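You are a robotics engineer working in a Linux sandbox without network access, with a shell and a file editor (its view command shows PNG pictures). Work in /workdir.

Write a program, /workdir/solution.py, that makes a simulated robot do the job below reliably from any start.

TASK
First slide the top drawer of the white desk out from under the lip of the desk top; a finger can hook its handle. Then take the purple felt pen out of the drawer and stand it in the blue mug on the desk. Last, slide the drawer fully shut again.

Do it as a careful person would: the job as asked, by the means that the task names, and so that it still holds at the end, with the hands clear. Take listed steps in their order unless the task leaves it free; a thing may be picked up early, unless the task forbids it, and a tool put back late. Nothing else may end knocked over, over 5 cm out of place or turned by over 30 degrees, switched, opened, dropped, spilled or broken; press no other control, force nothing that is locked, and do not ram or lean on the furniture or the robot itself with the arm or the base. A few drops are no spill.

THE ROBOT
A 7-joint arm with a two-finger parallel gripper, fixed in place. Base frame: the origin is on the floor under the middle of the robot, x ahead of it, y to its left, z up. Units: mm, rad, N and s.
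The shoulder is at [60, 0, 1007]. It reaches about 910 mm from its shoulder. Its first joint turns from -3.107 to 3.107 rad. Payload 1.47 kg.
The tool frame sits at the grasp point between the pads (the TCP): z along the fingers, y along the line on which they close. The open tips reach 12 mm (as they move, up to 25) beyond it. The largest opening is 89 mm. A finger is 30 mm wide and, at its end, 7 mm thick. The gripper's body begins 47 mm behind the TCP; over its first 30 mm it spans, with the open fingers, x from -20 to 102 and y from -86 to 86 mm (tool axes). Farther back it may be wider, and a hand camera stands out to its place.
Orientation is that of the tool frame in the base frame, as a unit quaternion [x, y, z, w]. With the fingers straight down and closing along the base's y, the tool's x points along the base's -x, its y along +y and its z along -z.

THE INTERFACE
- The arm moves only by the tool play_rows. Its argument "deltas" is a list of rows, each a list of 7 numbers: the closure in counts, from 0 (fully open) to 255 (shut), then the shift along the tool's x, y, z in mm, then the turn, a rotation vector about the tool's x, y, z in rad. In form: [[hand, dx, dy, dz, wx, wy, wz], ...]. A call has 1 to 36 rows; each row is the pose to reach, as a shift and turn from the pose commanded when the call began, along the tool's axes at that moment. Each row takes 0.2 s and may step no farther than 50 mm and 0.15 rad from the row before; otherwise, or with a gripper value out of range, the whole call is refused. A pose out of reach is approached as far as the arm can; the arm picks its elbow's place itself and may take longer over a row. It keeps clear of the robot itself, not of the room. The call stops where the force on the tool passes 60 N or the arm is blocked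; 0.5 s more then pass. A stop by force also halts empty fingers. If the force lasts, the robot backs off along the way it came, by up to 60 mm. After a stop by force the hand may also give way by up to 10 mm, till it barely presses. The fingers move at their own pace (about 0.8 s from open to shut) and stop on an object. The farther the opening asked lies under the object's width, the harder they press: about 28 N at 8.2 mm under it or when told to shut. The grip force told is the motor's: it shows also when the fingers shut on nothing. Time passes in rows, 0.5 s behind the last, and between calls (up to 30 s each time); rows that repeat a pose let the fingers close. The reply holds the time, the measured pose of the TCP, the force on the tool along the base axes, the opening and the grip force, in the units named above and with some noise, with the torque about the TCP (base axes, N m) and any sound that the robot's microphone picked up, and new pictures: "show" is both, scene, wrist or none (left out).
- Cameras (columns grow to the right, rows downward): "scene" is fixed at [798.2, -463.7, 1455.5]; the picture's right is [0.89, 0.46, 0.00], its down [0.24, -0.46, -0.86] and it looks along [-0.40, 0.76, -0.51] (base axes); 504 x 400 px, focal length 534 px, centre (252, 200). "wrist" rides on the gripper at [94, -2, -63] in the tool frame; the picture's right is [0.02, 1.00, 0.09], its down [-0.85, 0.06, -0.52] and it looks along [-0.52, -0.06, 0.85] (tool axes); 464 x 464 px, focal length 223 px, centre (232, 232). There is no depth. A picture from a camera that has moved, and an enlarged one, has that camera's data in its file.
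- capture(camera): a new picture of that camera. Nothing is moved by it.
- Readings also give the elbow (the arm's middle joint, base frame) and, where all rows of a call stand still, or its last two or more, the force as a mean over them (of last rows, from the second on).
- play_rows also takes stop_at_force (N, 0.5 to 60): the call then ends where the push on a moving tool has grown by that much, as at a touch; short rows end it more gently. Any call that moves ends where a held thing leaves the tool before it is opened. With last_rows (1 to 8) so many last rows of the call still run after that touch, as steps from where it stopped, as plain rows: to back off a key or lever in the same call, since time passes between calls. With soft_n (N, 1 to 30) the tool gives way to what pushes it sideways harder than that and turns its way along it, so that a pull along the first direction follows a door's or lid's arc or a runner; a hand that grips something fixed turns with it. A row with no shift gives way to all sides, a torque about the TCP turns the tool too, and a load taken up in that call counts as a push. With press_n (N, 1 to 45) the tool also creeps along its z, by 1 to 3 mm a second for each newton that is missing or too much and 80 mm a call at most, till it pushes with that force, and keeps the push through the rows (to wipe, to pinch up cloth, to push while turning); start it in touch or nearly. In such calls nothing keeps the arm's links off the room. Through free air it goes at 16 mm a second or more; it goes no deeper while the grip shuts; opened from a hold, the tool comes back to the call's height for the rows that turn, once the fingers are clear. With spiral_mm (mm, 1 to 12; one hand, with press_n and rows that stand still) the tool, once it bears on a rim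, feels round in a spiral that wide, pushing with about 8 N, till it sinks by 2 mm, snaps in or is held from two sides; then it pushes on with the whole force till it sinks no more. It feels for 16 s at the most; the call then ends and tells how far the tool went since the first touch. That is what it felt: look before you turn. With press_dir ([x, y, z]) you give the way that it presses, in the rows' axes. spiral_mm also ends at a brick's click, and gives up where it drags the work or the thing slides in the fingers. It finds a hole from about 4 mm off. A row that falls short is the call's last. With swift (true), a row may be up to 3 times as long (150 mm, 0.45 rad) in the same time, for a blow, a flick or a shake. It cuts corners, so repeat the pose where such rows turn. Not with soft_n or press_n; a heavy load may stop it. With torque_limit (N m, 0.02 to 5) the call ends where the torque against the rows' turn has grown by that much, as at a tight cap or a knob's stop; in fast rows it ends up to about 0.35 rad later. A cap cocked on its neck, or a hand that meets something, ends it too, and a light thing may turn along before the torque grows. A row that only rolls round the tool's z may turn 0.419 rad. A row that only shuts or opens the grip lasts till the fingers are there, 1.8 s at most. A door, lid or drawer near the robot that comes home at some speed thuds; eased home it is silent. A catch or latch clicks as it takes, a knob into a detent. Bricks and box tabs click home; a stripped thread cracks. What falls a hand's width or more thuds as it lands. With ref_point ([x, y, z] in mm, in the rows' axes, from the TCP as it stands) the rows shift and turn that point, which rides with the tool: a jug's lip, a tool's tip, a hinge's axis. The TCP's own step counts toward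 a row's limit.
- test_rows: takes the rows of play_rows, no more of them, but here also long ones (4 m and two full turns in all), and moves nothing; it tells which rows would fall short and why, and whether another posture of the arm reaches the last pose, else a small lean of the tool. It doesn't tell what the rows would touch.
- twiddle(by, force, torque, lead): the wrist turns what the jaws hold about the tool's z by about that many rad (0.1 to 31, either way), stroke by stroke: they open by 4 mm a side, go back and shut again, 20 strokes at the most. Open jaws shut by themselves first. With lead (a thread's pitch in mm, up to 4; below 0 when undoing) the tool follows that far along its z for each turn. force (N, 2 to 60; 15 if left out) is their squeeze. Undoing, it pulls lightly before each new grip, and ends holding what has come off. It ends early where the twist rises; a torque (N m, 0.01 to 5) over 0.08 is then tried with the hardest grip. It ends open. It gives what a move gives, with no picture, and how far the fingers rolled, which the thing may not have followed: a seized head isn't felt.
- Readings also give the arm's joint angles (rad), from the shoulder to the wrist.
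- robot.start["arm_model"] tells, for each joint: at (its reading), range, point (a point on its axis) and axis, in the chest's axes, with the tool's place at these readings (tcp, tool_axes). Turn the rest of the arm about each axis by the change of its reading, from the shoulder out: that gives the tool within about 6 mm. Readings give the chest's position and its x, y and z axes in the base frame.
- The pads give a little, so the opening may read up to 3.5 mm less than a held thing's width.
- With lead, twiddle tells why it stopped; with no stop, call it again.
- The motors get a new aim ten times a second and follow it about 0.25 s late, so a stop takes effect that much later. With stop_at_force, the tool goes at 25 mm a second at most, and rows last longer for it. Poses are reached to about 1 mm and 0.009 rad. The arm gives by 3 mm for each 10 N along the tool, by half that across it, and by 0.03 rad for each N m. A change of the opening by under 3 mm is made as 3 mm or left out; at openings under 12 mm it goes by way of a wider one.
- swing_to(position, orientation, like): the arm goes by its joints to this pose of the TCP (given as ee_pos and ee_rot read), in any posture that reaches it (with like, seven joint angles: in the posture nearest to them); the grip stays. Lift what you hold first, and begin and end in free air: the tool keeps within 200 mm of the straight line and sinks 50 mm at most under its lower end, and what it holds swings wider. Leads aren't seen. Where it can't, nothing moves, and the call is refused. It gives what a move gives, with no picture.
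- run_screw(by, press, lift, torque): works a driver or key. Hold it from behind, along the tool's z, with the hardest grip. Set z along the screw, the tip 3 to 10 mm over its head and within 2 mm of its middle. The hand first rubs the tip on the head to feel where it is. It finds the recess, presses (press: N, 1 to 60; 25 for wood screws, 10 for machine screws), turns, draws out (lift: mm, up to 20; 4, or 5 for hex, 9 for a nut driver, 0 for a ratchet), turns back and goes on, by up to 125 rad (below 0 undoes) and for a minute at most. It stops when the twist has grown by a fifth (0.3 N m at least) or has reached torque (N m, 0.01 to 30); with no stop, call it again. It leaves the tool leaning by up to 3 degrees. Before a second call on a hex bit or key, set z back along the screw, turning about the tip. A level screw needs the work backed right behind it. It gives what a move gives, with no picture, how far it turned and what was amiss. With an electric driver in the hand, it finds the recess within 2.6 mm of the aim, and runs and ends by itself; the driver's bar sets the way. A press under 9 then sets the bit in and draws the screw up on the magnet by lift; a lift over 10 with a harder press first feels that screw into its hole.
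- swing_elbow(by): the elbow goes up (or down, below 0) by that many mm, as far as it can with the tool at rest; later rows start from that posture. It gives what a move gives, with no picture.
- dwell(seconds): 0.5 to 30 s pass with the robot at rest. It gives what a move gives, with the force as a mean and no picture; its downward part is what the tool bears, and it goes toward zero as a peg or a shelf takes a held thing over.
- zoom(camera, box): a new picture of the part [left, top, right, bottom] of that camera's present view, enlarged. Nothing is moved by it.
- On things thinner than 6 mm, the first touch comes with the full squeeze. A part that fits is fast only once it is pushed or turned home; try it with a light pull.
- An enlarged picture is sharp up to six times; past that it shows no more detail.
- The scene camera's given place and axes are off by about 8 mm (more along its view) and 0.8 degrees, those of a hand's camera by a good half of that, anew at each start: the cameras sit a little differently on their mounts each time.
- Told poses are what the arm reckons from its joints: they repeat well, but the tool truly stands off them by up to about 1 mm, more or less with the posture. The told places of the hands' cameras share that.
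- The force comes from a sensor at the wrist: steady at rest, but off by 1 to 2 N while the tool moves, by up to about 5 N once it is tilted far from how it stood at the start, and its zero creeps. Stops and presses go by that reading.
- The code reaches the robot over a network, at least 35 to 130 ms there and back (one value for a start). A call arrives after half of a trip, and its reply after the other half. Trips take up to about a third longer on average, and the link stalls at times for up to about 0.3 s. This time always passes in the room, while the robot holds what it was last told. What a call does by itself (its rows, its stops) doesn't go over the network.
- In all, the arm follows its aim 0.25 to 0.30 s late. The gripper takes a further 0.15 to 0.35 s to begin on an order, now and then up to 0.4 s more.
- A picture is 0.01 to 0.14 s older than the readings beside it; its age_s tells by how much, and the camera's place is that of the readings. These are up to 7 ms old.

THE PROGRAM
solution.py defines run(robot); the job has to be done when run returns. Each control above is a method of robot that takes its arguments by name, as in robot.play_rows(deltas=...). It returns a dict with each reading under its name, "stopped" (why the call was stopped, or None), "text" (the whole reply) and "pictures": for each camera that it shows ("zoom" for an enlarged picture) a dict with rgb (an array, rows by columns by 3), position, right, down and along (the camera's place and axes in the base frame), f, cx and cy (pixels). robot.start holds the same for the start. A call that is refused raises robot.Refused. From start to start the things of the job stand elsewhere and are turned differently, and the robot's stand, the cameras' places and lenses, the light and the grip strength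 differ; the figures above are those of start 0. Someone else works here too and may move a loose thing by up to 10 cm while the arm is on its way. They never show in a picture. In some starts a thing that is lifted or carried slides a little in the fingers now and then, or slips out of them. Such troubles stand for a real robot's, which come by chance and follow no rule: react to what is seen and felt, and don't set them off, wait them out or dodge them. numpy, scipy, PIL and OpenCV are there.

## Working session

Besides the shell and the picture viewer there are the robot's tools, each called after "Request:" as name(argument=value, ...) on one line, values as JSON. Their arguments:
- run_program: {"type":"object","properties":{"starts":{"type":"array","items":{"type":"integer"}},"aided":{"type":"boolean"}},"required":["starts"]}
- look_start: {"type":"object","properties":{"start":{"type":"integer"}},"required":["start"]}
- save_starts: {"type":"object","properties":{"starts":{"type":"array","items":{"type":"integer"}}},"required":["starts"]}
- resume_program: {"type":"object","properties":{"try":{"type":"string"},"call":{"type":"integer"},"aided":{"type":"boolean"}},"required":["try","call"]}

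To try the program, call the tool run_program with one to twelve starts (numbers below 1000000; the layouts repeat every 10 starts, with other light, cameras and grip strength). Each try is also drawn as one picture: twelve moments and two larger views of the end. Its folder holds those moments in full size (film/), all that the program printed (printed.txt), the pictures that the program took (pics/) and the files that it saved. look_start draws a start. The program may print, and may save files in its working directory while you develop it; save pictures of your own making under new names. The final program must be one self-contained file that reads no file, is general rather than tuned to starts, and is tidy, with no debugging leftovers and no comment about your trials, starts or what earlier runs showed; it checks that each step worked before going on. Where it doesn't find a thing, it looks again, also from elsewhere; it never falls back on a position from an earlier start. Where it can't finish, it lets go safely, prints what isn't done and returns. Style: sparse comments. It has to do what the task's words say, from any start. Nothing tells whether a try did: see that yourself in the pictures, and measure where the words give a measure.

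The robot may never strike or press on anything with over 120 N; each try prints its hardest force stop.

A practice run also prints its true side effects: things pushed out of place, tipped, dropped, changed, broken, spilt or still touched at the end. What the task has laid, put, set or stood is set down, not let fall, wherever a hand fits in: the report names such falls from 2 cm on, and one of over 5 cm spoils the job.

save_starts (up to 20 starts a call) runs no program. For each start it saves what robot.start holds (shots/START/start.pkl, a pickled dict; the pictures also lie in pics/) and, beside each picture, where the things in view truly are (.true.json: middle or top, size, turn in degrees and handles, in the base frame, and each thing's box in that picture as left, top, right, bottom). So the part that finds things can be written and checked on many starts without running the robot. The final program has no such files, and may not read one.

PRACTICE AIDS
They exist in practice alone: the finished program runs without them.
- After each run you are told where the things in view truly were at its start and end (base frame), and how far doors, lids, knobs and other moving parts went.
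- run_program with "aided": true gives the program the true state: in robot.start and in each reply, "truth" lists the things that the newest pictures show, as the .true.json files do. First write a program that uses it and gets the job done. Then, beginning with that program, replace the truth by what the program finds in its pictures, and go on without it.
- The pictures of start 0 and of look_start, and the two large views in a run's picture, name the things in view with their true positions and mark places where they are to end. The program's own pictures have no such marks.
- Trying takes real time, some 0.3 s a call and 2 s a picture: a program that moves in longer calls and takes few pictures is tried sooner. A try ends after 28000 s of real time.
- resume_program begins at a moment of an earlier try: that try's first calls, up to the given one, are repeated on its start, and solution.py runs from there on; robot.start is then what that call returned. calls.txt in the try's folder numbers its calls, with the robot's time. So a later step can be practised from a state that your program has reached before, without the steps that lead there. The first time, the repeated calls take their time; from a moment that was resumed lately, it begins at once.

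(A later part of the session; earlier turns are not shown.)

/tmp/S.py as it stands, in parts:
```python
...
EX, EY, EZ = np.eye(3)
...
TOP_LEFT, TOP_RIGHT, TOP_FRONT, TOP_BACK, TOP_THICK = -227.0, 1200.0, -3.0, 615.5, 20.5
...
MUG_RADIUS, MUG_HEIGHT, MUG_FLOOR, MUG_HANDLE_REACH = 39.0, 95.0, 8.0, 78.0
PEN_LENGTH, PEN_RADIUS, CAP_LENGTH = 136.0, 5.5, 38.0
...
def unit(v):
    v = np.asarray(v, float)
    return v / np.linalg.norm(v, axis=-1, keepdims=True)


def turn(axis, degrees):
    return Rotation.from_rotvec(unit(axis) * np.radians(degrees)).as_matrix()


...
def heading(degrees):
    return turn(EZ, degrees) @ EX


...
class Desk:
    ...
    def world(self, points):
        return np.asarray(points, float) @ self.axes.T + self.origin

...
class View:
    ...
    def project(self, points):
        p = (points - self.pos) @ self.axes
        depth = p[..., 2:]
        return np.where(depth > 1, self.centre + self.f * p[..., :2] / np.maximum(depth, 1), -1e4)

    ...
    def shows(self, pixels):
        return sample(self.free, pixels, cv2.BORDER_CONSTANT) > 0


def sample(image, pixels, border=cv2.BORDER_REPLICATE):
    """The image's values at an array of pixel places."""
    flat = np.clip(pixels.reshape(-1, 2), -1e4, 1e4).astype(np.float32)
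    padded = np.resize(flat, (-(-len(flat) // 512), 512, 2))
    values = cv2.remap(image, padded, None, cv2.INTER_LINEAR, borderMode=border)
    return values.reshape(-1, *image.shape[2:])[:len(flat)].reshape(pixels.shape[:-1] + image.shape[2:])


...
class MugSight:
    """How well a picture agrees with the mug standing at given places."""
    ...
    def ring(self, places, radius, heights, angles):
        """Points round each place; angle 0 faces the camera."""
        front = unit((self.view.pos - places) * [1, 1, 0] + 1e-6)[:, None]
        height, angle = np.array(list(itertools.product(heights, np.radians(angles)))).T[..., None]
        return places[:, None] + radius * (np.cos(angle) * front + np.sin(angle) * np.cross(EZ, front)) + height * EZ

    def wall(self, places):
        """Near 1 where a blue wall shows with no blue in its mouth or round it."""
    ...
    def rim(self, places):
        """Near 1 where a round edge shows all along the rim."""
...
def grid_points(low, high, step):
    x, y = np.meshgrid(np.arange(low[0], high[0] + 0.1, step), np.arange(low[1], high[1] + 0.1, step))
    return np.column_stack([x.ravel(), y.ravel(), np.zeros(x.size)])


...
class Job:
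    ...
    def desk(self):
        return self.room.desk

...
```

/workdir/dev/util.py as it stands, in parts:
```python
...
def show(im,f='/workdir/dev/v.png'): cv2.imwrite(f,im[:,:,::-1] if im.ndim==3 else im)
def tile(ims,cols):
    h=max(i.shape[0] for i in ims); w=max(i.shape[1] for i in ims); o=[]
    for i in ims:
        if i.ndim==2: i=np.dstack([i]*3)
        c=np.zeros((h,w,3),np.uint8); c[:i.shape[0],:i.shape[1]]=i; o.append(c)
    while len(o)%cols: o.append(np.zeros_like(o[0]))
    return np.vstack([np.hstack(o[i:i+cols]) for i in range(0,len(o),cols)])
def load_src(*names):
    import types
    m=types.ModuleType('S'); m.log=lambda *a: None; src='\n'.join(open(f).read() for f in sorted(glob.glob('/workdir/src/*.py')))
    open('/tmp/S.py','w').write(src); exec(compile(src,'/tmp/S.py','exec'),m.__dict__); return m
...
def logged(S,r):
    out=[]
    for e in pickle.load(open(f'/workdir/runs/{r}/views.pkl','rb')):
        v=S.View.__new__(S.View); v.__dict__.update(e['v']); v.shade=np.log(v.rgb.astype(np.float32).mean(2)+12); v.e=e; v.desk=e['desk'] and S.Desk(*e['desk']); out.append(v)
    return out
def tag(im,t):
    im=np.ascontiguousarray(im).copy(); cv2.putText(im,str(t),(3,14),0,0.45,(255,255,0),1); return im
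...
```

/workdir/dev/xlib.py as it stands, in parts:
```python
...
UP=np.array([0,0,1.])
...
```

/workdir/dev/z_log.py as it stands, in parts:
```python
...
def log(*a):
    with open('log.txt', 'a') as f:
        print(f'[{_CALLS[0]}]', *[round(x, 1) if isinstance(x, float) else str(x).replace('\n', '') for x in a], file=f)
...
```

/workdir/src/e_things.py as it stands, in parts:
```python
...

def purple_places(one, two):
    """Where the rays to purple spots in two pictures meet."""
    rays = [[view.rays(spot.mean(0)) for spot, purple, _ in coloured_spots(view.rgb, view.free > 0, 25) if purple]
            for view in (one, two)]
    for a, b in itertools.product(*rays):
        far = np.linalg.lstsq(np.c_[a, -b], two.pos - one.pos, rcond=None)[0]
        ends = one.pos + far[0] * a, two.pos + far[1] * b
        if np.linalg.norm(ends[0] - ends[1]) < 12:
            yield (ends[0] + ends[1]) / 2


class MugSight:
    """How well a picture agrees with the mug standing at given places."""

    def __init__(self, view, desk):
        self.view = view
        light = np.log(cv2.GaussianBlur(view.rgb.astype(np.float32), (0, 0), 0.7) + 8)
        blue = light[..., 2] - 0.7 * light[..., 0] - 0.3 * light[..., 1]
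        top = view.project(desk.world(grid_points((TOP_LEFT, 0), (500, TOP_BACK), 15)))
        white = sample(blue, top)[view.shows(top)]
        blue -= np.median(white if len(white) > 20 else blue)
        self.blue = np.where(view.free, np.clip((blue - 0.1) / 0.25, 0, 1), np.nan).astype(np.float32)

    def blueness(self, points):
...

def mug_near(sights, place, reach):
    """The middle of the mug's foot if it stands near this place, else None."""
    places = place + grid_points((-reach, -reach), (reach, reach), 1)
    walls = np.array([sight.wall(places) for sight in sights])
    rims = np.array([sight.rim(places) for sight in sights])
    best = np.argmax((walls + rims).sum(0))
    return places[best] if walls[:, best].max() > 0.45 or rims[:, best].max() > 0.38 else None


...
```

View /workdir/dev/v.png

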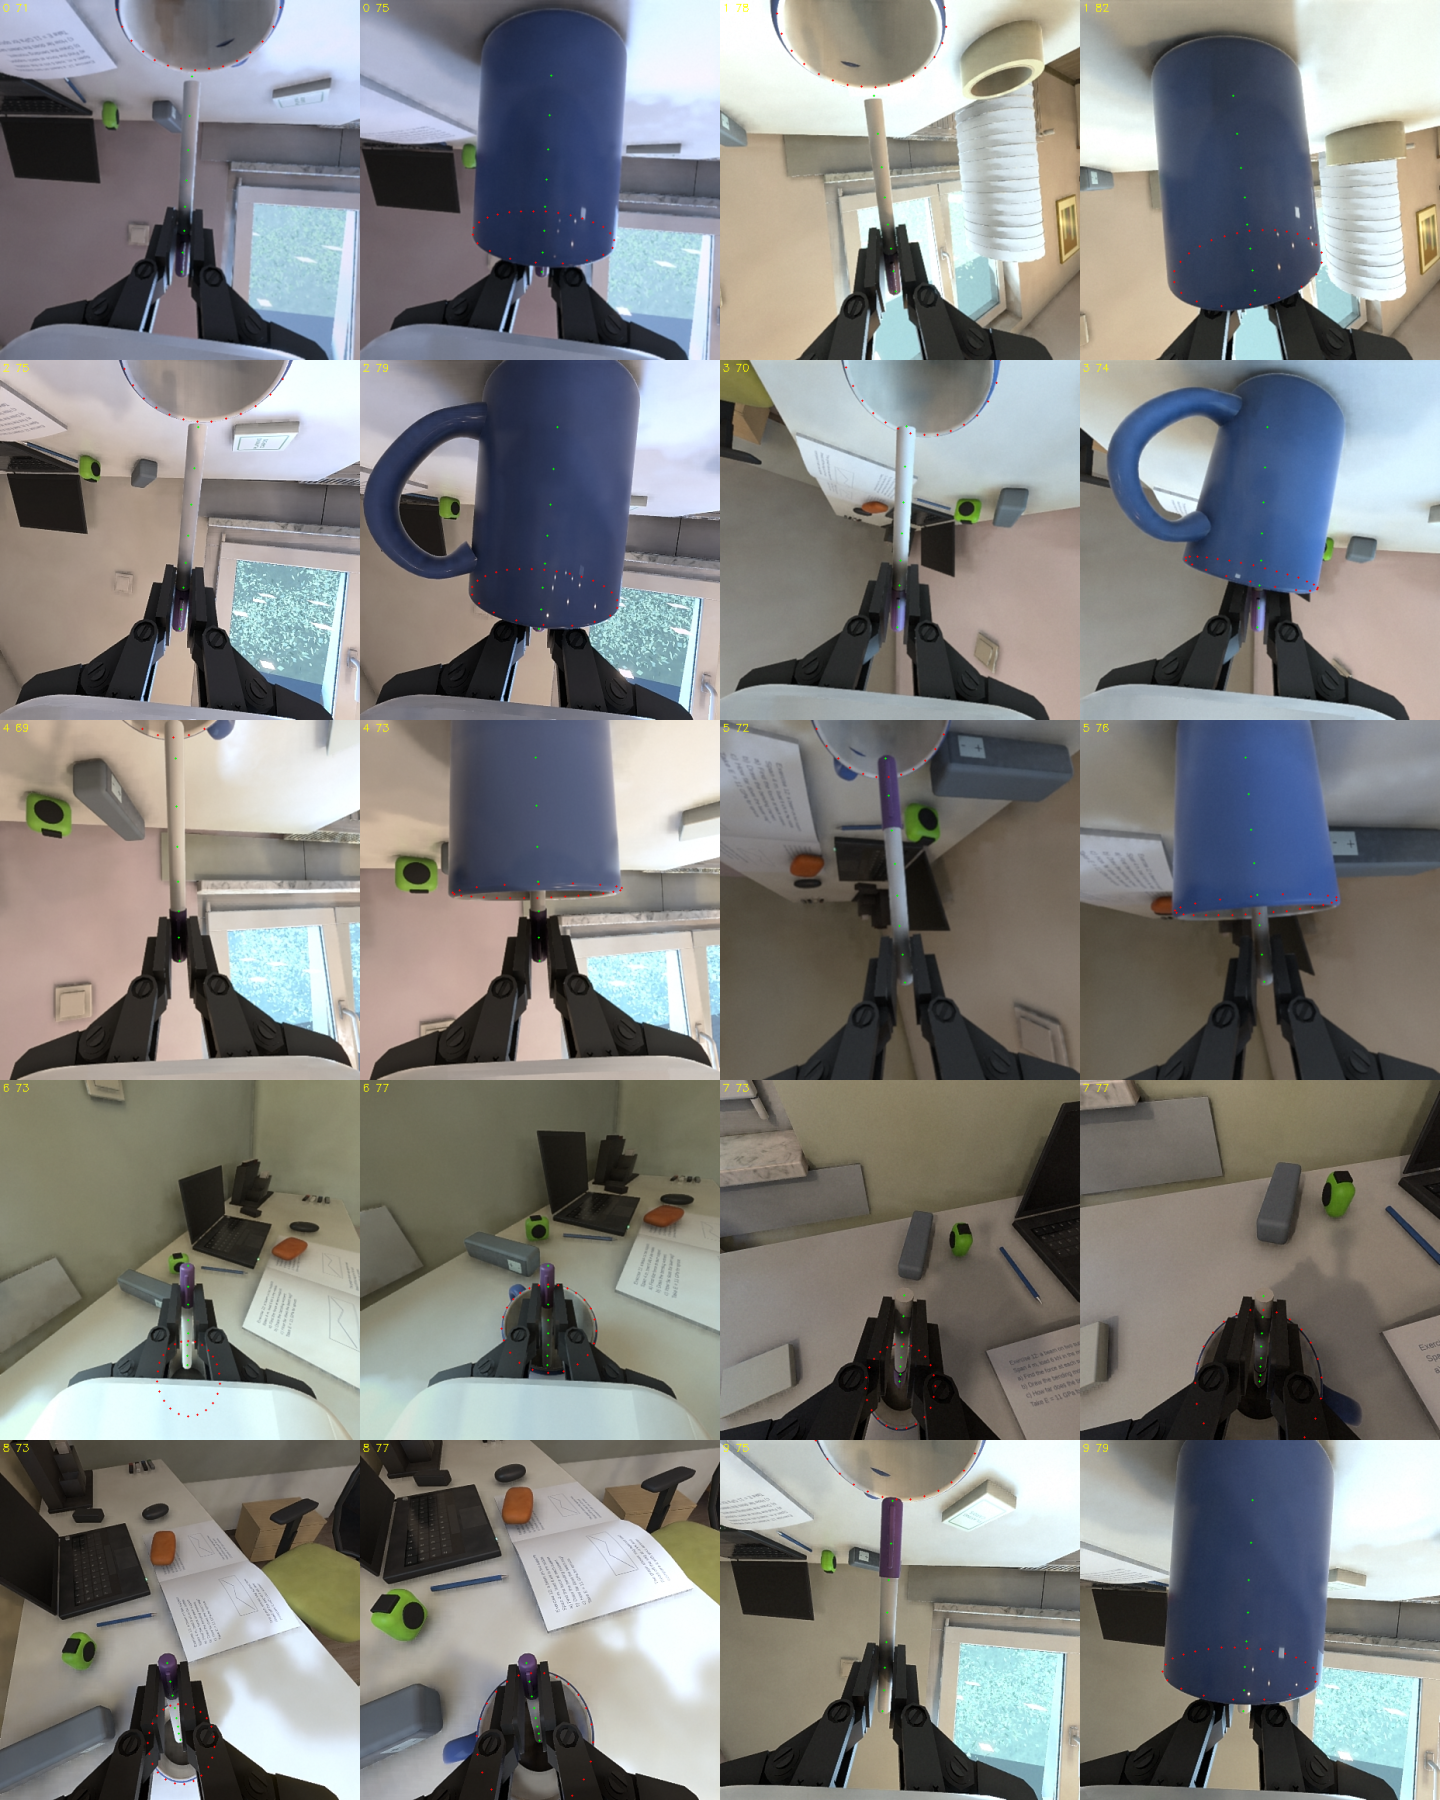

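```bash
cd /workdir && cat > /tmp/t.py <<'E'
import sys; sys.path.insert(0,'/workdir/dev')
from util import *
S=load_src()
ims=[]
for s in range(10):
    V=logged(S,f'013_start{s}')
    for v in V:
        if 'pen_stands_in_mug' in v.e['by'] or 'locate_mug' in v.e['by']:
            m=V[-1].e['mug']; c=v.project(m+80*UP); h=v.f*85/np.linalg.norm(m+80*UP-v.pos)
            im=cv2.getRectSubPix(v.rgb,(int(2*h),int(2*h)),tuple(c.astype(float)))
            ims.append(tag(cv2.resize(im,(240,240),interpolation=cv2.INTER_CUBIC),f"{s} {v.e['call']}"))
show(tile(ims,7))
E
python /tmp/t.py
```

```text
(no output)
```

View /workdir/dev/v.png

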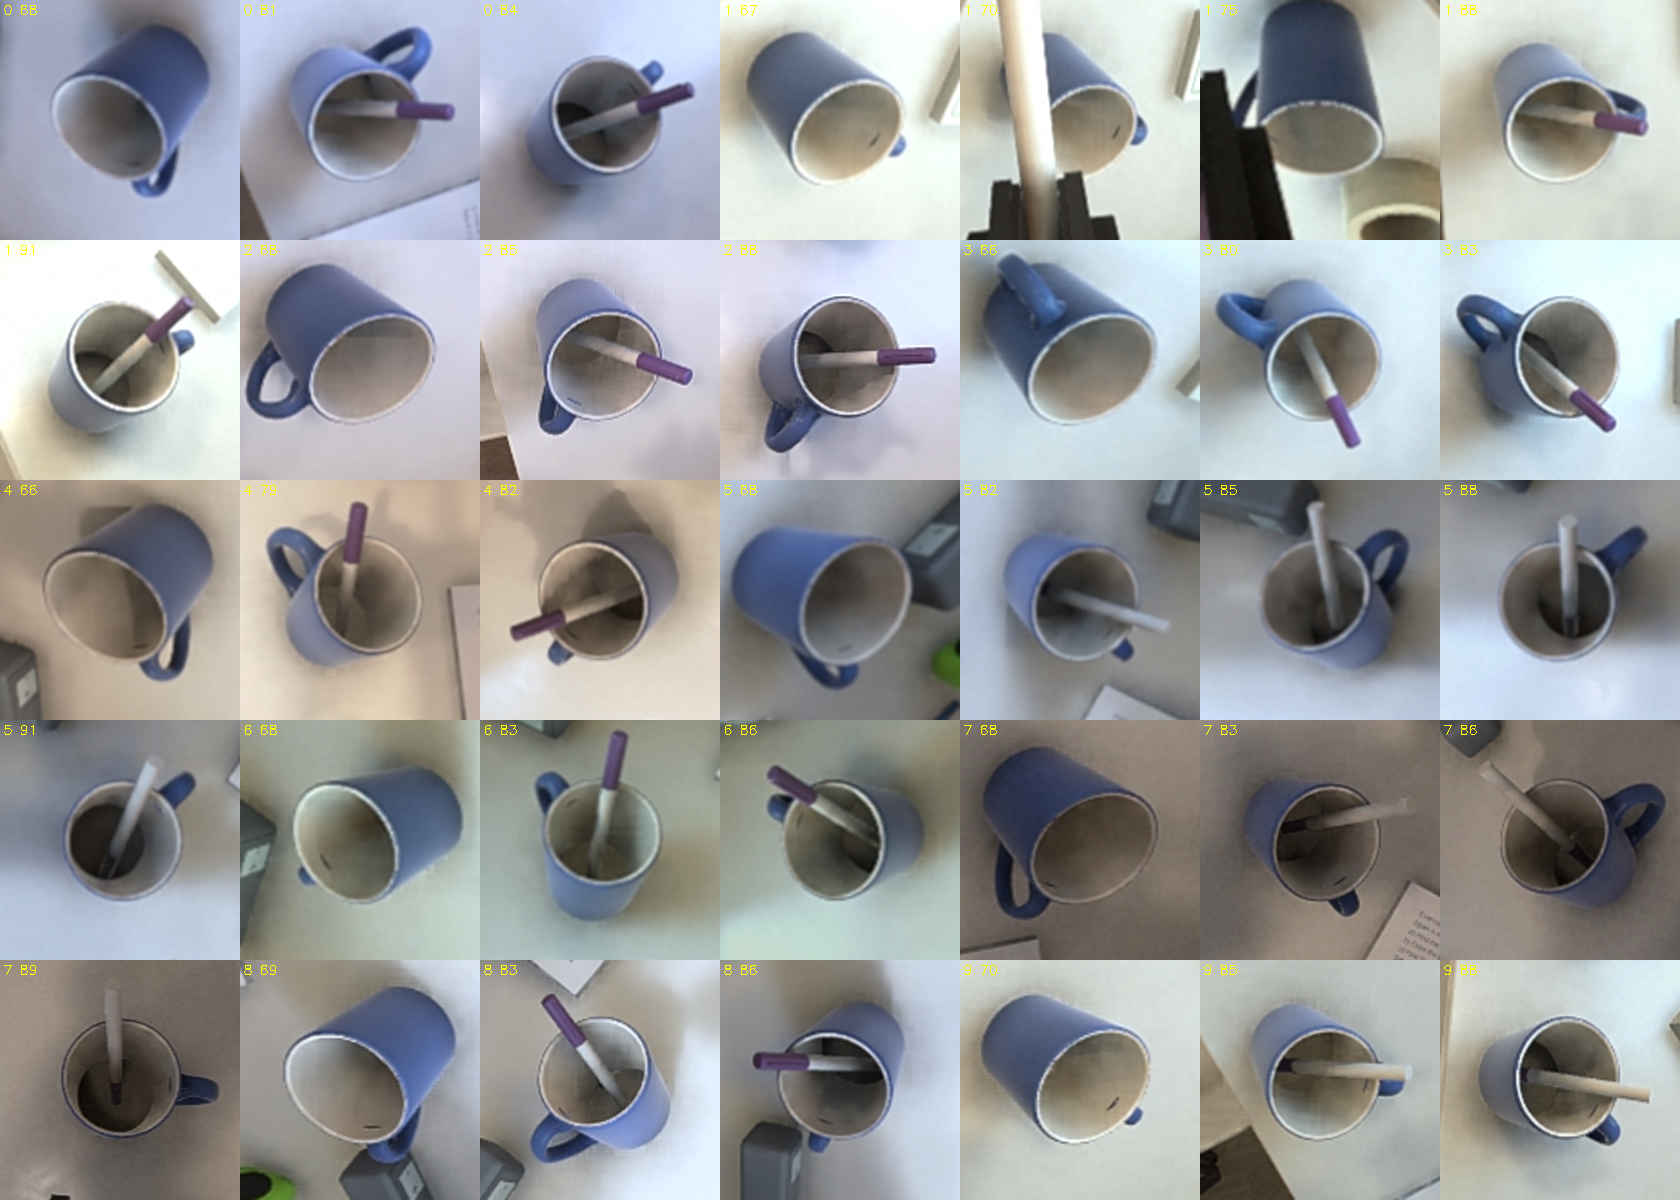

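```bash
cd /workdir && cat > /tmp/t.py <<'E'
import sys; sys.path.insert(0,'/workdir/dev')
from util import *
S=load_src()
np.set_printoptions(precision=2,suppress=True,linewidth=200)
for s in range(10):
    V=logged(S,f'013_start{s}'); m=V[-1].e['mug']; D=V[-1].desk
    for v in V:
        if 'pen_stands_in_mug' in v.e['by'] or 'locate_mug' in v.e['by']:
            g=S.MugSight(v,D)
            light=np.log(v.rgb.astype(np.float32)+8); blue=light[...,2]-0.7*light[...,0]-0.3*light[...,1]
            P=v.project(g.ring(m[None],38,np.linspace(6,89,5),np.linspace(-65,65,7)))[0]
            A=v.project(g.ring(m[None],70,[0],np.linspace(-90,90,15)))[0]
            top=v.project(D.world(S.grid_points((S.TOP_LEFT,0),(500,S.TOP_BACK),15))); top=top[v.shows(top)]
            print(s,v.e['call'],'wall',g.wall(m[None]),'rim',g.rim(m[None]),'blue',np.percentile(S.sample(blue,P),[10,50,90]),'around',np.percentile(S.sample(blue,A),[10,50,90]),'top',np.percentile(S.sample(blue,top),[10,50,90]),'dark',round(float(np.median(S.sample(v.shade,top))-np.median(S.sample(v.shade,P))),2))
E
python /tmp/t.py
```

```text
0 68 wall [0.51] rim [0.58] blue [0.23 0.43 0.54] around [0.01 0.17 0.18] top [-0.01  0.14  0.18] dark 0.64
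0 81 wall [0.21] rim [0.51] blue [0.16 0.31 0.47] around [0.05 0.17 0.18] top [0.   0.13 0.17] dark 0.25
0 84 wall [0.12] rim [0.56] blue [0.14 0.26 0.35] around [0.01 0.1  0.18] top [0.   0.13 0.19] dark 0.55
1 67 wall [0.28] rim [0.37] blue [-0.01  0.17  0.25] around [-0.18 -0.02  0.01] top [-0.15 -0.02  0.02] dark 0.68
1 70 wall [0.26] rim [0.45] blue [-0.22 -0.    0.25] around [-0.18 -0.06  0.  ] top [-0.12 -0.01  0.03] dark 0.18
1 75 wall [0.55] rim [0.58] blue [0.03 0.29 0.37] around [-0.17 -0.04  0.07] top [-0.17 -0.03  0.03] dark 0.9
1 88 wall [0.14] rim [0.38] blue [-0.03  0.07  0.2 ] around [-0.14 -0.01  0.  ] top [-0.14 -0.02  0.03] dark 0.34
1 91 wall [0.01] rim [0.42] blue [-0.03  0.04  0.09] around [-0.18 -0.01  0.01] top [-0.15 -0.01  0.01] dark 0.5
2 68 wall [0.53] rim [0.49] blue [0.14 0.3  0.41] around [-0.09  0.07  0.08] top [-0.16 -0.04  0.09] dark 0.58
2 85 wall [0.37] rim [0.52] blue [0.08 0.21 0.36] around [-0.06  0.08  0.08] top [-0.15 -0.01  0.08] dark 0.21
2 88 wall [0.18] rim [0.37] blue [0.07 0.16 0.38] around [-0.09  0.05  0.09] top [-0.15  0.02  0.12] dark 0.58
3 66 wall [0.52] rim [0.6] blue [0.16 0.37 0.53] around [-0.1   0.1   0.13] top [-0.13  0.07  0.12] dark 0.72
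3 80 wall [0.43] rim [0.52] blue [0.15 0.32 0.66] around [-0.02  0.1   0.11] top [-0.09  0.07  0.11] dark 0.42
3 83 wall [0.28] rim [0.53] blue [0.15 0.24 0.5 ] around [-0.11  0.07  0.21] top [-0.1   0.07  0.12] dark 0.83
4 66 wall [0.45] rim [0.58] blue [-0.05  0.14  0.27] around [-0.19 -0.13 -0.1 ] top [-0.21 -0.12  0.02] dark 0.55
4 79 wall [0.24] rim [0.47] blue [-0.08  0.09  0.22] around [-0.18 -0.11 -0.1 ] top [-0.21 -0.12 -0.  ] dark 0.27
4 82 wall [0.09] rim [0.5] blue [-0.09 -0.01  0.07] around [-0.19 -0.17 -0.11] top [-0.21 -0.12  0.  ] dark 0.53
5 68 wall [0.61] rim [0.59] blue [0.23 0.45 0.58] around [-0.02  0.13  0.13] top [-0.09  0.1   0.15] dark 0.45
5 82 wall [0.46] rim [0.46] blue [0.22 0.33 0.46] around [0.1  0.13 0.14] top [-0.06  0.1   0.15] dark 0.26
5 85 wall [0.16] rim [0.52] blue [0.15 0.22 0.34] around [-0.09  0.12  0.13] top [-0.09  0.07  0.15] dark 0.43
5 88 wall [-0.01] rim [0.45] blue [0.01 0.11 0.25] around [-0.07  0.09  0.13] top [-0.04  0.1   0.14] dark 0.6
5 91 wall [0.02] rim [0.47] blue [-0.05  0.14  0.23] around [0.09 0.14 0.15] top [-0.04  0.08  0.15] dark 0.29
6 68 wall [0.53] rim [0.56] blue [0.08 0.3  0.41] around [-0.19  0.02  0.04] top [-0.19  0.    0.07] dark 0.58
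6 83 wall [0.42] rim [0.46] blue [0.08 0.19 0.35] around [-0.08  0.05  0.08] top [-0.19  0.    0.05] dark 0.27
6 86 wall [0.13] rim [0.51] blue [-0.01  0.13  0.2 ] around [-0.18 -0.03  0.04] top [-0.19 -0.01  0.06] dark 0.49
7 68 wall [0.67] rim [0.5] blue [0.06 0.29 0.47] around [-0.13 -0.12 -0.1 ] top [-0.17 -0.12 -0.03] dark 0.56
7 83 wall [0.57] rim [0.52] blue [0.01 0.16 0.34] around [-0.11 -0.1  -0.07] top [-0.17 -0.12 -0.02] dark 0.41
7 86 wall [0.45] rim [0.3] blue [0.04 0.17 0.33] around [-0.12 -0.1   0.19] top [-0.18 -0.12 -0.  ] dark 0.63
7 89 wall [0.13] rim [0.34] blue [-0.2  -0.06  0.17] around [-0.13 -0.1  -0.09] top [-0.17 -0.13 -0.  ] dark 0.39
8 69 wall [0.56] rim [0.58] blue [0.19 0.41 0.55] around [-0.06  0.09  0.12] top [-0.11  0.07  0.12] dark 0.56
8 83 wall [0.34] rim [0.5] blue [0.1  0.3  0.45] around [0.03 0.1  0.1 ] top [-0.11  0.05  0.11] dark 0.18
8 86 wall [0.27] rim [0.41] blue [0.06 0.25 0.4 ] around [-0.14  0.1   0.12] top [-0.1   0.06  0.11] dark 0.55
9 70 wall [0.49] rim [0.52] blue [0.03 0.27 0.37] around [-0.19 -0.01 -0.  ] top [-0.17 -0.01  0.05] dark 0.68
9 85 wall [0.28] rim [0.46] blue [0.   0.14 0.31] around [-0.23 -0.01  0.  ] top [-0.16 -0.    0.05] dark 0.3
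9 88 wall [0.06] rim [0.47] blue [-0.07  0.05  0.21] around [-0.22 -0.13 -0.02] top [-0.15  0.    0.07] dark 0.58
```

```bash
cd /workdir && python - <<'E'
f='src/e_things.py'
s=open(f).read()
a=s.index("def mug_near")
s=s[:a]+'''def mug_candidates(views, desk, count=4):
    """The likeliest places for the middle of the mug's foot, each with its best wall and rim scores."""
    sights = [MugSight(view, desk) for view in views]
    coarse = desk.world(grid_points((TOP_LEFT + 20, 15), (800, TOP_BACK - 20), 8))
    promise = sum(sight.wall(coarse) for sight in sights)
    for _ in range(count):
        place = coarse[np.argmax(promise)]
        promise[np.linalg.norm(coarse - place, axis=1) < 45] = -np.inf
        for reach, step in ((18, 1.5), (1.5, 0.5)):
            places = place + grid_points((-reach, -reach), (reach, reach), step)
            walls = np.array([sight.wall(places) for sight in sights])
            rims = np.array([sight.rim(places) for sight in sights])
            best = np.argmax((walls + rims).sum(0))
            place = places[best]
        yield place, walls[:, best].max(), rims[:, best].max()


def find_mug(views, desk):
    place, wall, rim = max(mug_candidates(views, desk), key=lambda found: found[1] + 2 * found[2])
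    log('mug', place, wall * 10, rim * 10)
    return place if wall > 0.2 and rim > 0.25 and wall + rim > 0.65 else None
'''
s=s.replace('''        white = sample(blue, top)[view.shows(top)]
        blue -= np.median(white if len(white) > 20 else blue)
        self.blue = np.where(view.free, np.clip((blue - 0.1) / 0.25, 0, 1), np.nan).astype(np.float32)
''','''        top = top[view.shows(top)]
        blue, shade = (image - np.median(sample(image, top) if len(top) > 20 else image) for image in (blue, view.shade))
        blue = np.clip((blue - 0.04) / 0.18, 0, 1) * np.clip(0.4 - 3 * shade, 0, 1)
        self.blue = np.where(view.free, blue, np.nan).astype(np.float32)
''')
open(f,'w').write(s)
E
cat > dev/t_mug.py <<'E'
from util import *
S=load_src()
np.set_printoptions(precision=2,suppress=True,linewidth=200)
for r in sorted(glob.glob('/workdir/runs/'+sys.argv[1])):
    r=r.split('/')[-1]; V=logged(S,r); m=V[-1].e['mug']; D=V[-1].desk
    groups=[[v for v in V if 'find_desk' in v.e['by']]]+[[v] for v in V if 'locate_mug' in v.e['by'] or 'pen_stands_in_mug' in v.e['by']]
    out=r
    for g in groups:
        C=list(S.mug_candidates(g,D))
        T=[c for c in C if np.linalg.norm(c[0]-m)<8]; F=[c for c in C if np.linalg.norm(c[0]-m)>=8]
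        f=max(F,key=lambda c:c[1]+2*c[2])
        out+=' | '+(f'{np.linalg.norm(T[0][0]-m):.1f} {T[0][1]:.2f} {T[0][2]:.2f}' if T else 'NONE')+f' ({f[1]:.2f} {f[2]:.2f})'
    print(out)
E
time python dev/t_mug.py '013_*'
```

```text
013_start0 | 1.0 0.76 0.56 (0.55 0.00) | 0.8 0.67 0.56 (0.22 -0.00) | 1.0 0.34 0.49 (0.29 0.01) | NONE (0.23 0.24)
013_start1 | 2.1 0.75 0.60 (0.52 0.00) | 3.2 0.56 0.59 (0.15 0.04) | 2.2 0.58 0.57 (0.26 0.05) | 0.7 0.63 0.56 (0.43 -0.03) | 2.2 0.40 0.59 (0.20 0.02) | NONE (0.20 0.12)
013_start2 | 0.9 0.80 0.48 (0.18 0.25) | 0.7 0.62 0.51 (0.11 0.12) | 0.0 0.45 0.52 (0.23 0.06) | 0.7 0.34 0.51 (0.34 0.13)
013_start3 | 0.1 0.75 0.58 (0.47 0.01) | 0.7 0.67 0.60 (0.17 0.06) | 0.5 0.60 0.53 (0.40 0.00) | 0.0 0.46 0.53 (0.07 0.32)
013_start4 | 2.7 0.75 0.47 (0.47 0.02) | 0.5 0.62 0.60 (0.14 0.07) | 1.1 0.44 0.51 (0.10 0.12) | 1.1 0.31 0.53 (0.36 0.00)
013_start5 | 2.5 0.80 0.43 (0.65 0.11) | 0.7 0.75 0.59 (0.22 0.02) | 1.0 0.72 0.50 (0.12 0.14) | 0.0 0.41 0.52 (0.25 0.16) | 1.5 -0.02 0.54 (0.40 0.00) | 2.1 0.22 0.44 (0.31 0.00)
013_start6 | 4.1 0.86 0.42 (0.50 0.00) | 1.1 0.72 0.54 (0.04 0.22) | 1.0 0.59 0.50 (0.28 0.16) | 0.6 0.37 0.52 (0.13 0.22)
013_start7 | 0.9 0.81 0.48 (0.51 0.21) | 0.2 0.79 0.52 (0.15 0.45) | 0.5 0.77 0.56 (0.04 0.56) | 1.1 0.62 0.49 (0.39 0.07) | 1.1 0.33 0.62 (0.53 0.00)
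013_start8 | 2.2 0.85 0.50 (0.58 0.00) | 0.0 0.68 0.58 (0.16 0.06) | 1.0 0.48 0.54 (0.32 0.09) | 0.9 0.48 0.54 (0.10 0.15)
013_start9 | 0.7 0.83 0.53 (0.54 0.08) | 0.0 0.65 0.52 (0.18 0.04) | 0.5 0.46 0.54 (0.08 0.12) | 0.7 0.17 0.53 (0.31 0.11)
real	0m12.504s
user	0m12.683s
sys	0m0.364s
```

```bash
cd /workdir && python - <<'E'
f='src/e_things.py'
s=open(f).read()
s=s.replace("key=lambda found: found[1] + 2 * found[2])","key=lambda found: min(found[1:]))")
s=s.replace("    return place if wall > 0.2 and rim > 0.25 and wall + rim > 0.65 else None\n","    return place if min(wall, rim) > 0.28 else None\n")
a=s.index("def purple_places"); b=s.index("class MugSight")
s=s[:a]+s[b:]
s+='''

def shaft_in_mug(views, mug):
    """How clearly the pictures show a pen's shaft that leans from the mug's floor to its rim."""
    shafts = []
    for angle, (out, twist) in itertools.product(range(0, 360, 3), ((27, 0), (27, 25), (27, -25), (27, 55), (27, -55), (8, 0))):
        foot = mug - out * heading(angle + twist) + MUG_FLOOR * EZ
        axis = unit(mug + 29 * heading(angle) + MUG_HEIGHT * EZ - foot)
        shafts.append(foot + np.arange(55, PEN_LENGTH - 5, 3)[:, None] * axis)
    shafts, score = np.array(shafts), 0
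    for view in views:
        light = np.log(view.rgb.astype(np.float32) + 12)
        aside = unit(np.cross(shafts[:, :1] - view.pos, shafts[:, -1:] - view.pos))
        left, near_left, near_right, right = (sample(light, view.project(shafts + offset * aside))
                                              for offset in (-8, -3, 3, 8))
        edges = [np.linalg.norm(ndimage.uniform_filter1d(step, 3, 1), axis=2)
                 for step in (near_left - left, near_right - right)]
        score = score + np.sqrt(np.prod([np.clip(edge / 0.25, 0, 1).mean(1) for edge in edges], 0))
    return score.max() / len(views)
'''
open(f,'w').write(s)
E
cat > dev/t_shaft.py <<'E'
from util import *
S=load_src()
np.set_printoptions(precision=2,suppress=True,linewidth=200)
for r in sorted(glob.glob('/workdir/runs/'+sys.argv[1])):
    r=r.split('/')[-1]; V=logged(S,r); m=V[-1].e['mug']; D=V[-1].desk
    ring=np.array([m+55*S.heading(a)+110*UP for a in range(0,360,30)])
    E=[v for v in V if ('find_desk' in v.e['by'] or 'locate_mug' in v.e['by']) and v.shows(v.project(ring)).all()]
    E.sort(key=lambda v:-S.unit(v.pos-m-95*UP)[2]); E=E[:2]
    F=[v for v in V if 'pen_stands_in_mug' in v.e['by']]
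    print(r,'empty',np.array([S.shaft_in_mug([v],m) for v in E]),np.round(S.shaft_in_mug(E,m),2),'full',np.round(S.shaft_in_mug(F[:2],m),2) if F else None,np.array([S.shaft_in_mug([v],m) for v in F]))
E
time python dev/t_shaft.py '013_*'
```

```text
013_start0 empty [0.82 0.79] 0.72 full 1.0 [1. 1.]
013_start1 empty [0.95 0.93] 0.79 full 0.98 [1. 1.]
013_start2 empty [0.81 1.  ] 0.8 full 0.96 [1. 1.]
013_start3 empty [0.9  0.86] 0.79 full 1.0 [1. 1.]
013_start4 empty [1.   0.68] 0.72 full 0.9 [0.99 1.  ]
013_start5 empty [0.86 0.62] 0.63 full 0.91 [0.99 1.   0.99 1.  ]
013_start6 empty [0.97 0.65] 0.76 full 1.0 [1. 1.]
013_start7 empty [0.74 0.54] 0.59 full 0.89 [1.   1.   0.92]
013_start8 empty [0.99 0.71] 0.74 full 1.0 [1. 1.]
013_start9 empty [1. 1.] 0.94 full 0.98 [0.98 1.  ]
real	0m3.029s
user	0m3.156s
sys	0m0.068s
```

```bash
cd /workdir && python - <<'E'
f='src/e_things.py'
s=open(f).read()
a=s.index("def shaft_in_mug")
s=s[:a]+'''def shaft_in_mug(views, mug):
    """How clearly the pictures show a pen's shaft that leans from the mug's floor to its rim."""
    shafts, feet = [], [(8, 0)] + [(27, twist) for twist in (0, 25, -25, 55, -55)]
    for angle, (out, twist) in itertools.product(range(0, 360, 3), feet):
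        foot = mug - out * heading(angle + twist) + MUG_FLOOR * EZ
        axis = unit(mug + 29 * heading(angle) + MUG_HEIGHT * EZ - foot)
        shafts.append(foot + np.arange(40, PEN_LENGTH - 5, 2)[:, None] * axis)
    shafts, score = np.array(shafts), 0
    for view in views:
        rays = view.pos - shafts
        at_rim = shafts + rays * (mug[2] + MUG_HEIGHT - shafts[..., 2:]) / rays[..., 2:] - mug
        shown = (np.linalg.norm(at_rim[..., :2], axis=2) < MUG_RADIUS - 8) | (shafts[..., 2] > mug[2] + MUG_HEIGHT)
        light, aside = np.log(view.rgb.astype(np.float32) + 12), unit(np.cross(rays[:, :1], rays[:, -1:]))
        strips = [ndimage.uniform_filter1d(sample(light, view.project(shafts + offset * aside)), 4, 1)
                  for offset in (-8, -3, 3, 8)]
        ridge = ((strips[1] - strips[0]) * (strips[2] - strips[3])).sum(2)
        score = score + (shown * ridge / (abs(ridge) + 0.02)).mean(1)
    return score.max() / len(views)
'''
open(f,'w').write(s)
E
time python dev/t_shaft.py '01[34]_*'
```

```text
013_start0 empty [0.79 0.57] 0.51 full 0.86 [0.85 0.99]
013_start1 empty [0.4  0.49] 0.4 full 0.78 [0.96 0.97]
013_start2 empty [0.8  0.96] 0.57 full 0.84 [0.93 0.95]
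013_start3 empty [0.72 0.78] 0.65 full 0.92 [0.96 0.97]
013_start4 empty [0.52 0.28] 0.3 full 0.69 [0.91 0.97]
013_start5 empty [0.6  0.25] 0.41 full 0.76 [0.97 0.97 0.95 0.97]
013_start6 empty [0.51 0.28] 0.28 full 0.94 [0.97 0.99]
013_start7 empty [0.51 0.22] 0.29 full 0.65 [0.97 0.97 0.85]
013_start8 empty [0.64 0.2 ] 0.37 full 0.88 [0.97 0.99]
013_start9 empty [0.93 0.52] 0.66 full 0.9 [0.93 0.95]
014_start4 empty [0.47 0.28] 0.32 full 0.75 [0.91 0.92]
014_start6 empty [0.52 0.34] 0.34 full 0.96 [0.96 0.99]
real	0m4.221s
user	0m4.299s
sys	0m0.096s
```

```bash
cd /workdir && python - <<'E'
f='src/e_things.py'
s=open(f).read()
a=s.index("def shaft_in_mug")
s=s[:a]+'''def shaft_in_mug(view, mug):
    """How clearly (0 to 1) a picture from above shows a pen's shaft running from the mug's rim into its mouth."""
    rim = np.array([heading(angle) for angle in range(0, 360, 3)])
    ways = np.concatenate([-rim @ turn(EZ, twist) for twist in range(-40, 41, 5)])[:, None]
    shafts = np.resize(rim, ways.shape) * (MUG_RADIUS - 9) + np.arange(0, 32, 2)[:, None] * ways + mug + MUG_HEIGHT * EZ
    light = np.log(view.rgb.astype(np.float32) + 12)
    strips = [ndimage.uniform_filter1d(sample(light, view.project(shafts + offset * np.cross(EZ, ways))), 3, 1)
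              for offset in (-7.5, -3, 3, 7.5)]
    left, right = strips[1] - strips[0], strips[2] - strips[3]
    ridge = np.linalg.norm(np.minimum(abs(left), abs(right)) * (left * right > 0), axis=2)
    return (ridge ** 2 / (ridge ** 2 + 0.1 ** 2)).mean(1).max()
'''
open(f,'w').write(s)
s=open('dev/t_shaft.py').read()
s=s[:s.index("    print(r")]+"    print(r,'empty',np.array([S.shaft_in_mug(v,m) for v in E]),'full',np.array([S.shaft_in_mug(v,m) for v in F]))\n"
open('dev/t_shaft.py','w').write(s)
E
time python dev/t_shaft.py '01[34]_*'
```

```text
013_start0 empty [0.26 0.26] full [0.93 0.98]
013_start1 empty [0.33 0.42] full [0.94 0.99]
013_start2 empty [0.43 0.36] full [0.94 0.96]
013_start3 empty [0.28 0.4 ] full [0.97 0.92]
013_start4 empty [0.64 0.16] full [0.92 0.94]
013_start5 empty [0.34 0.16] full [0.98 0.98 0.99 0.99]
013_start6 empty [0.64 0.23] full [0.98 0.96]
013_start7 empty [0.26 0.13] full [0.98 0.98 0.91]
013_start8 empty [0.29 0.25] full [0.96 0.96]
013_start9 empty [0.48 0.56] full [0.97 0.99]
014_start4 empty [0.58 0.2 ] full [0.9  0.94]
014_start6 empty [0.67 0.31] full [0.99 0.95]
real	0m1.858s
user	0m1.986s
sys	0m0.068s
```

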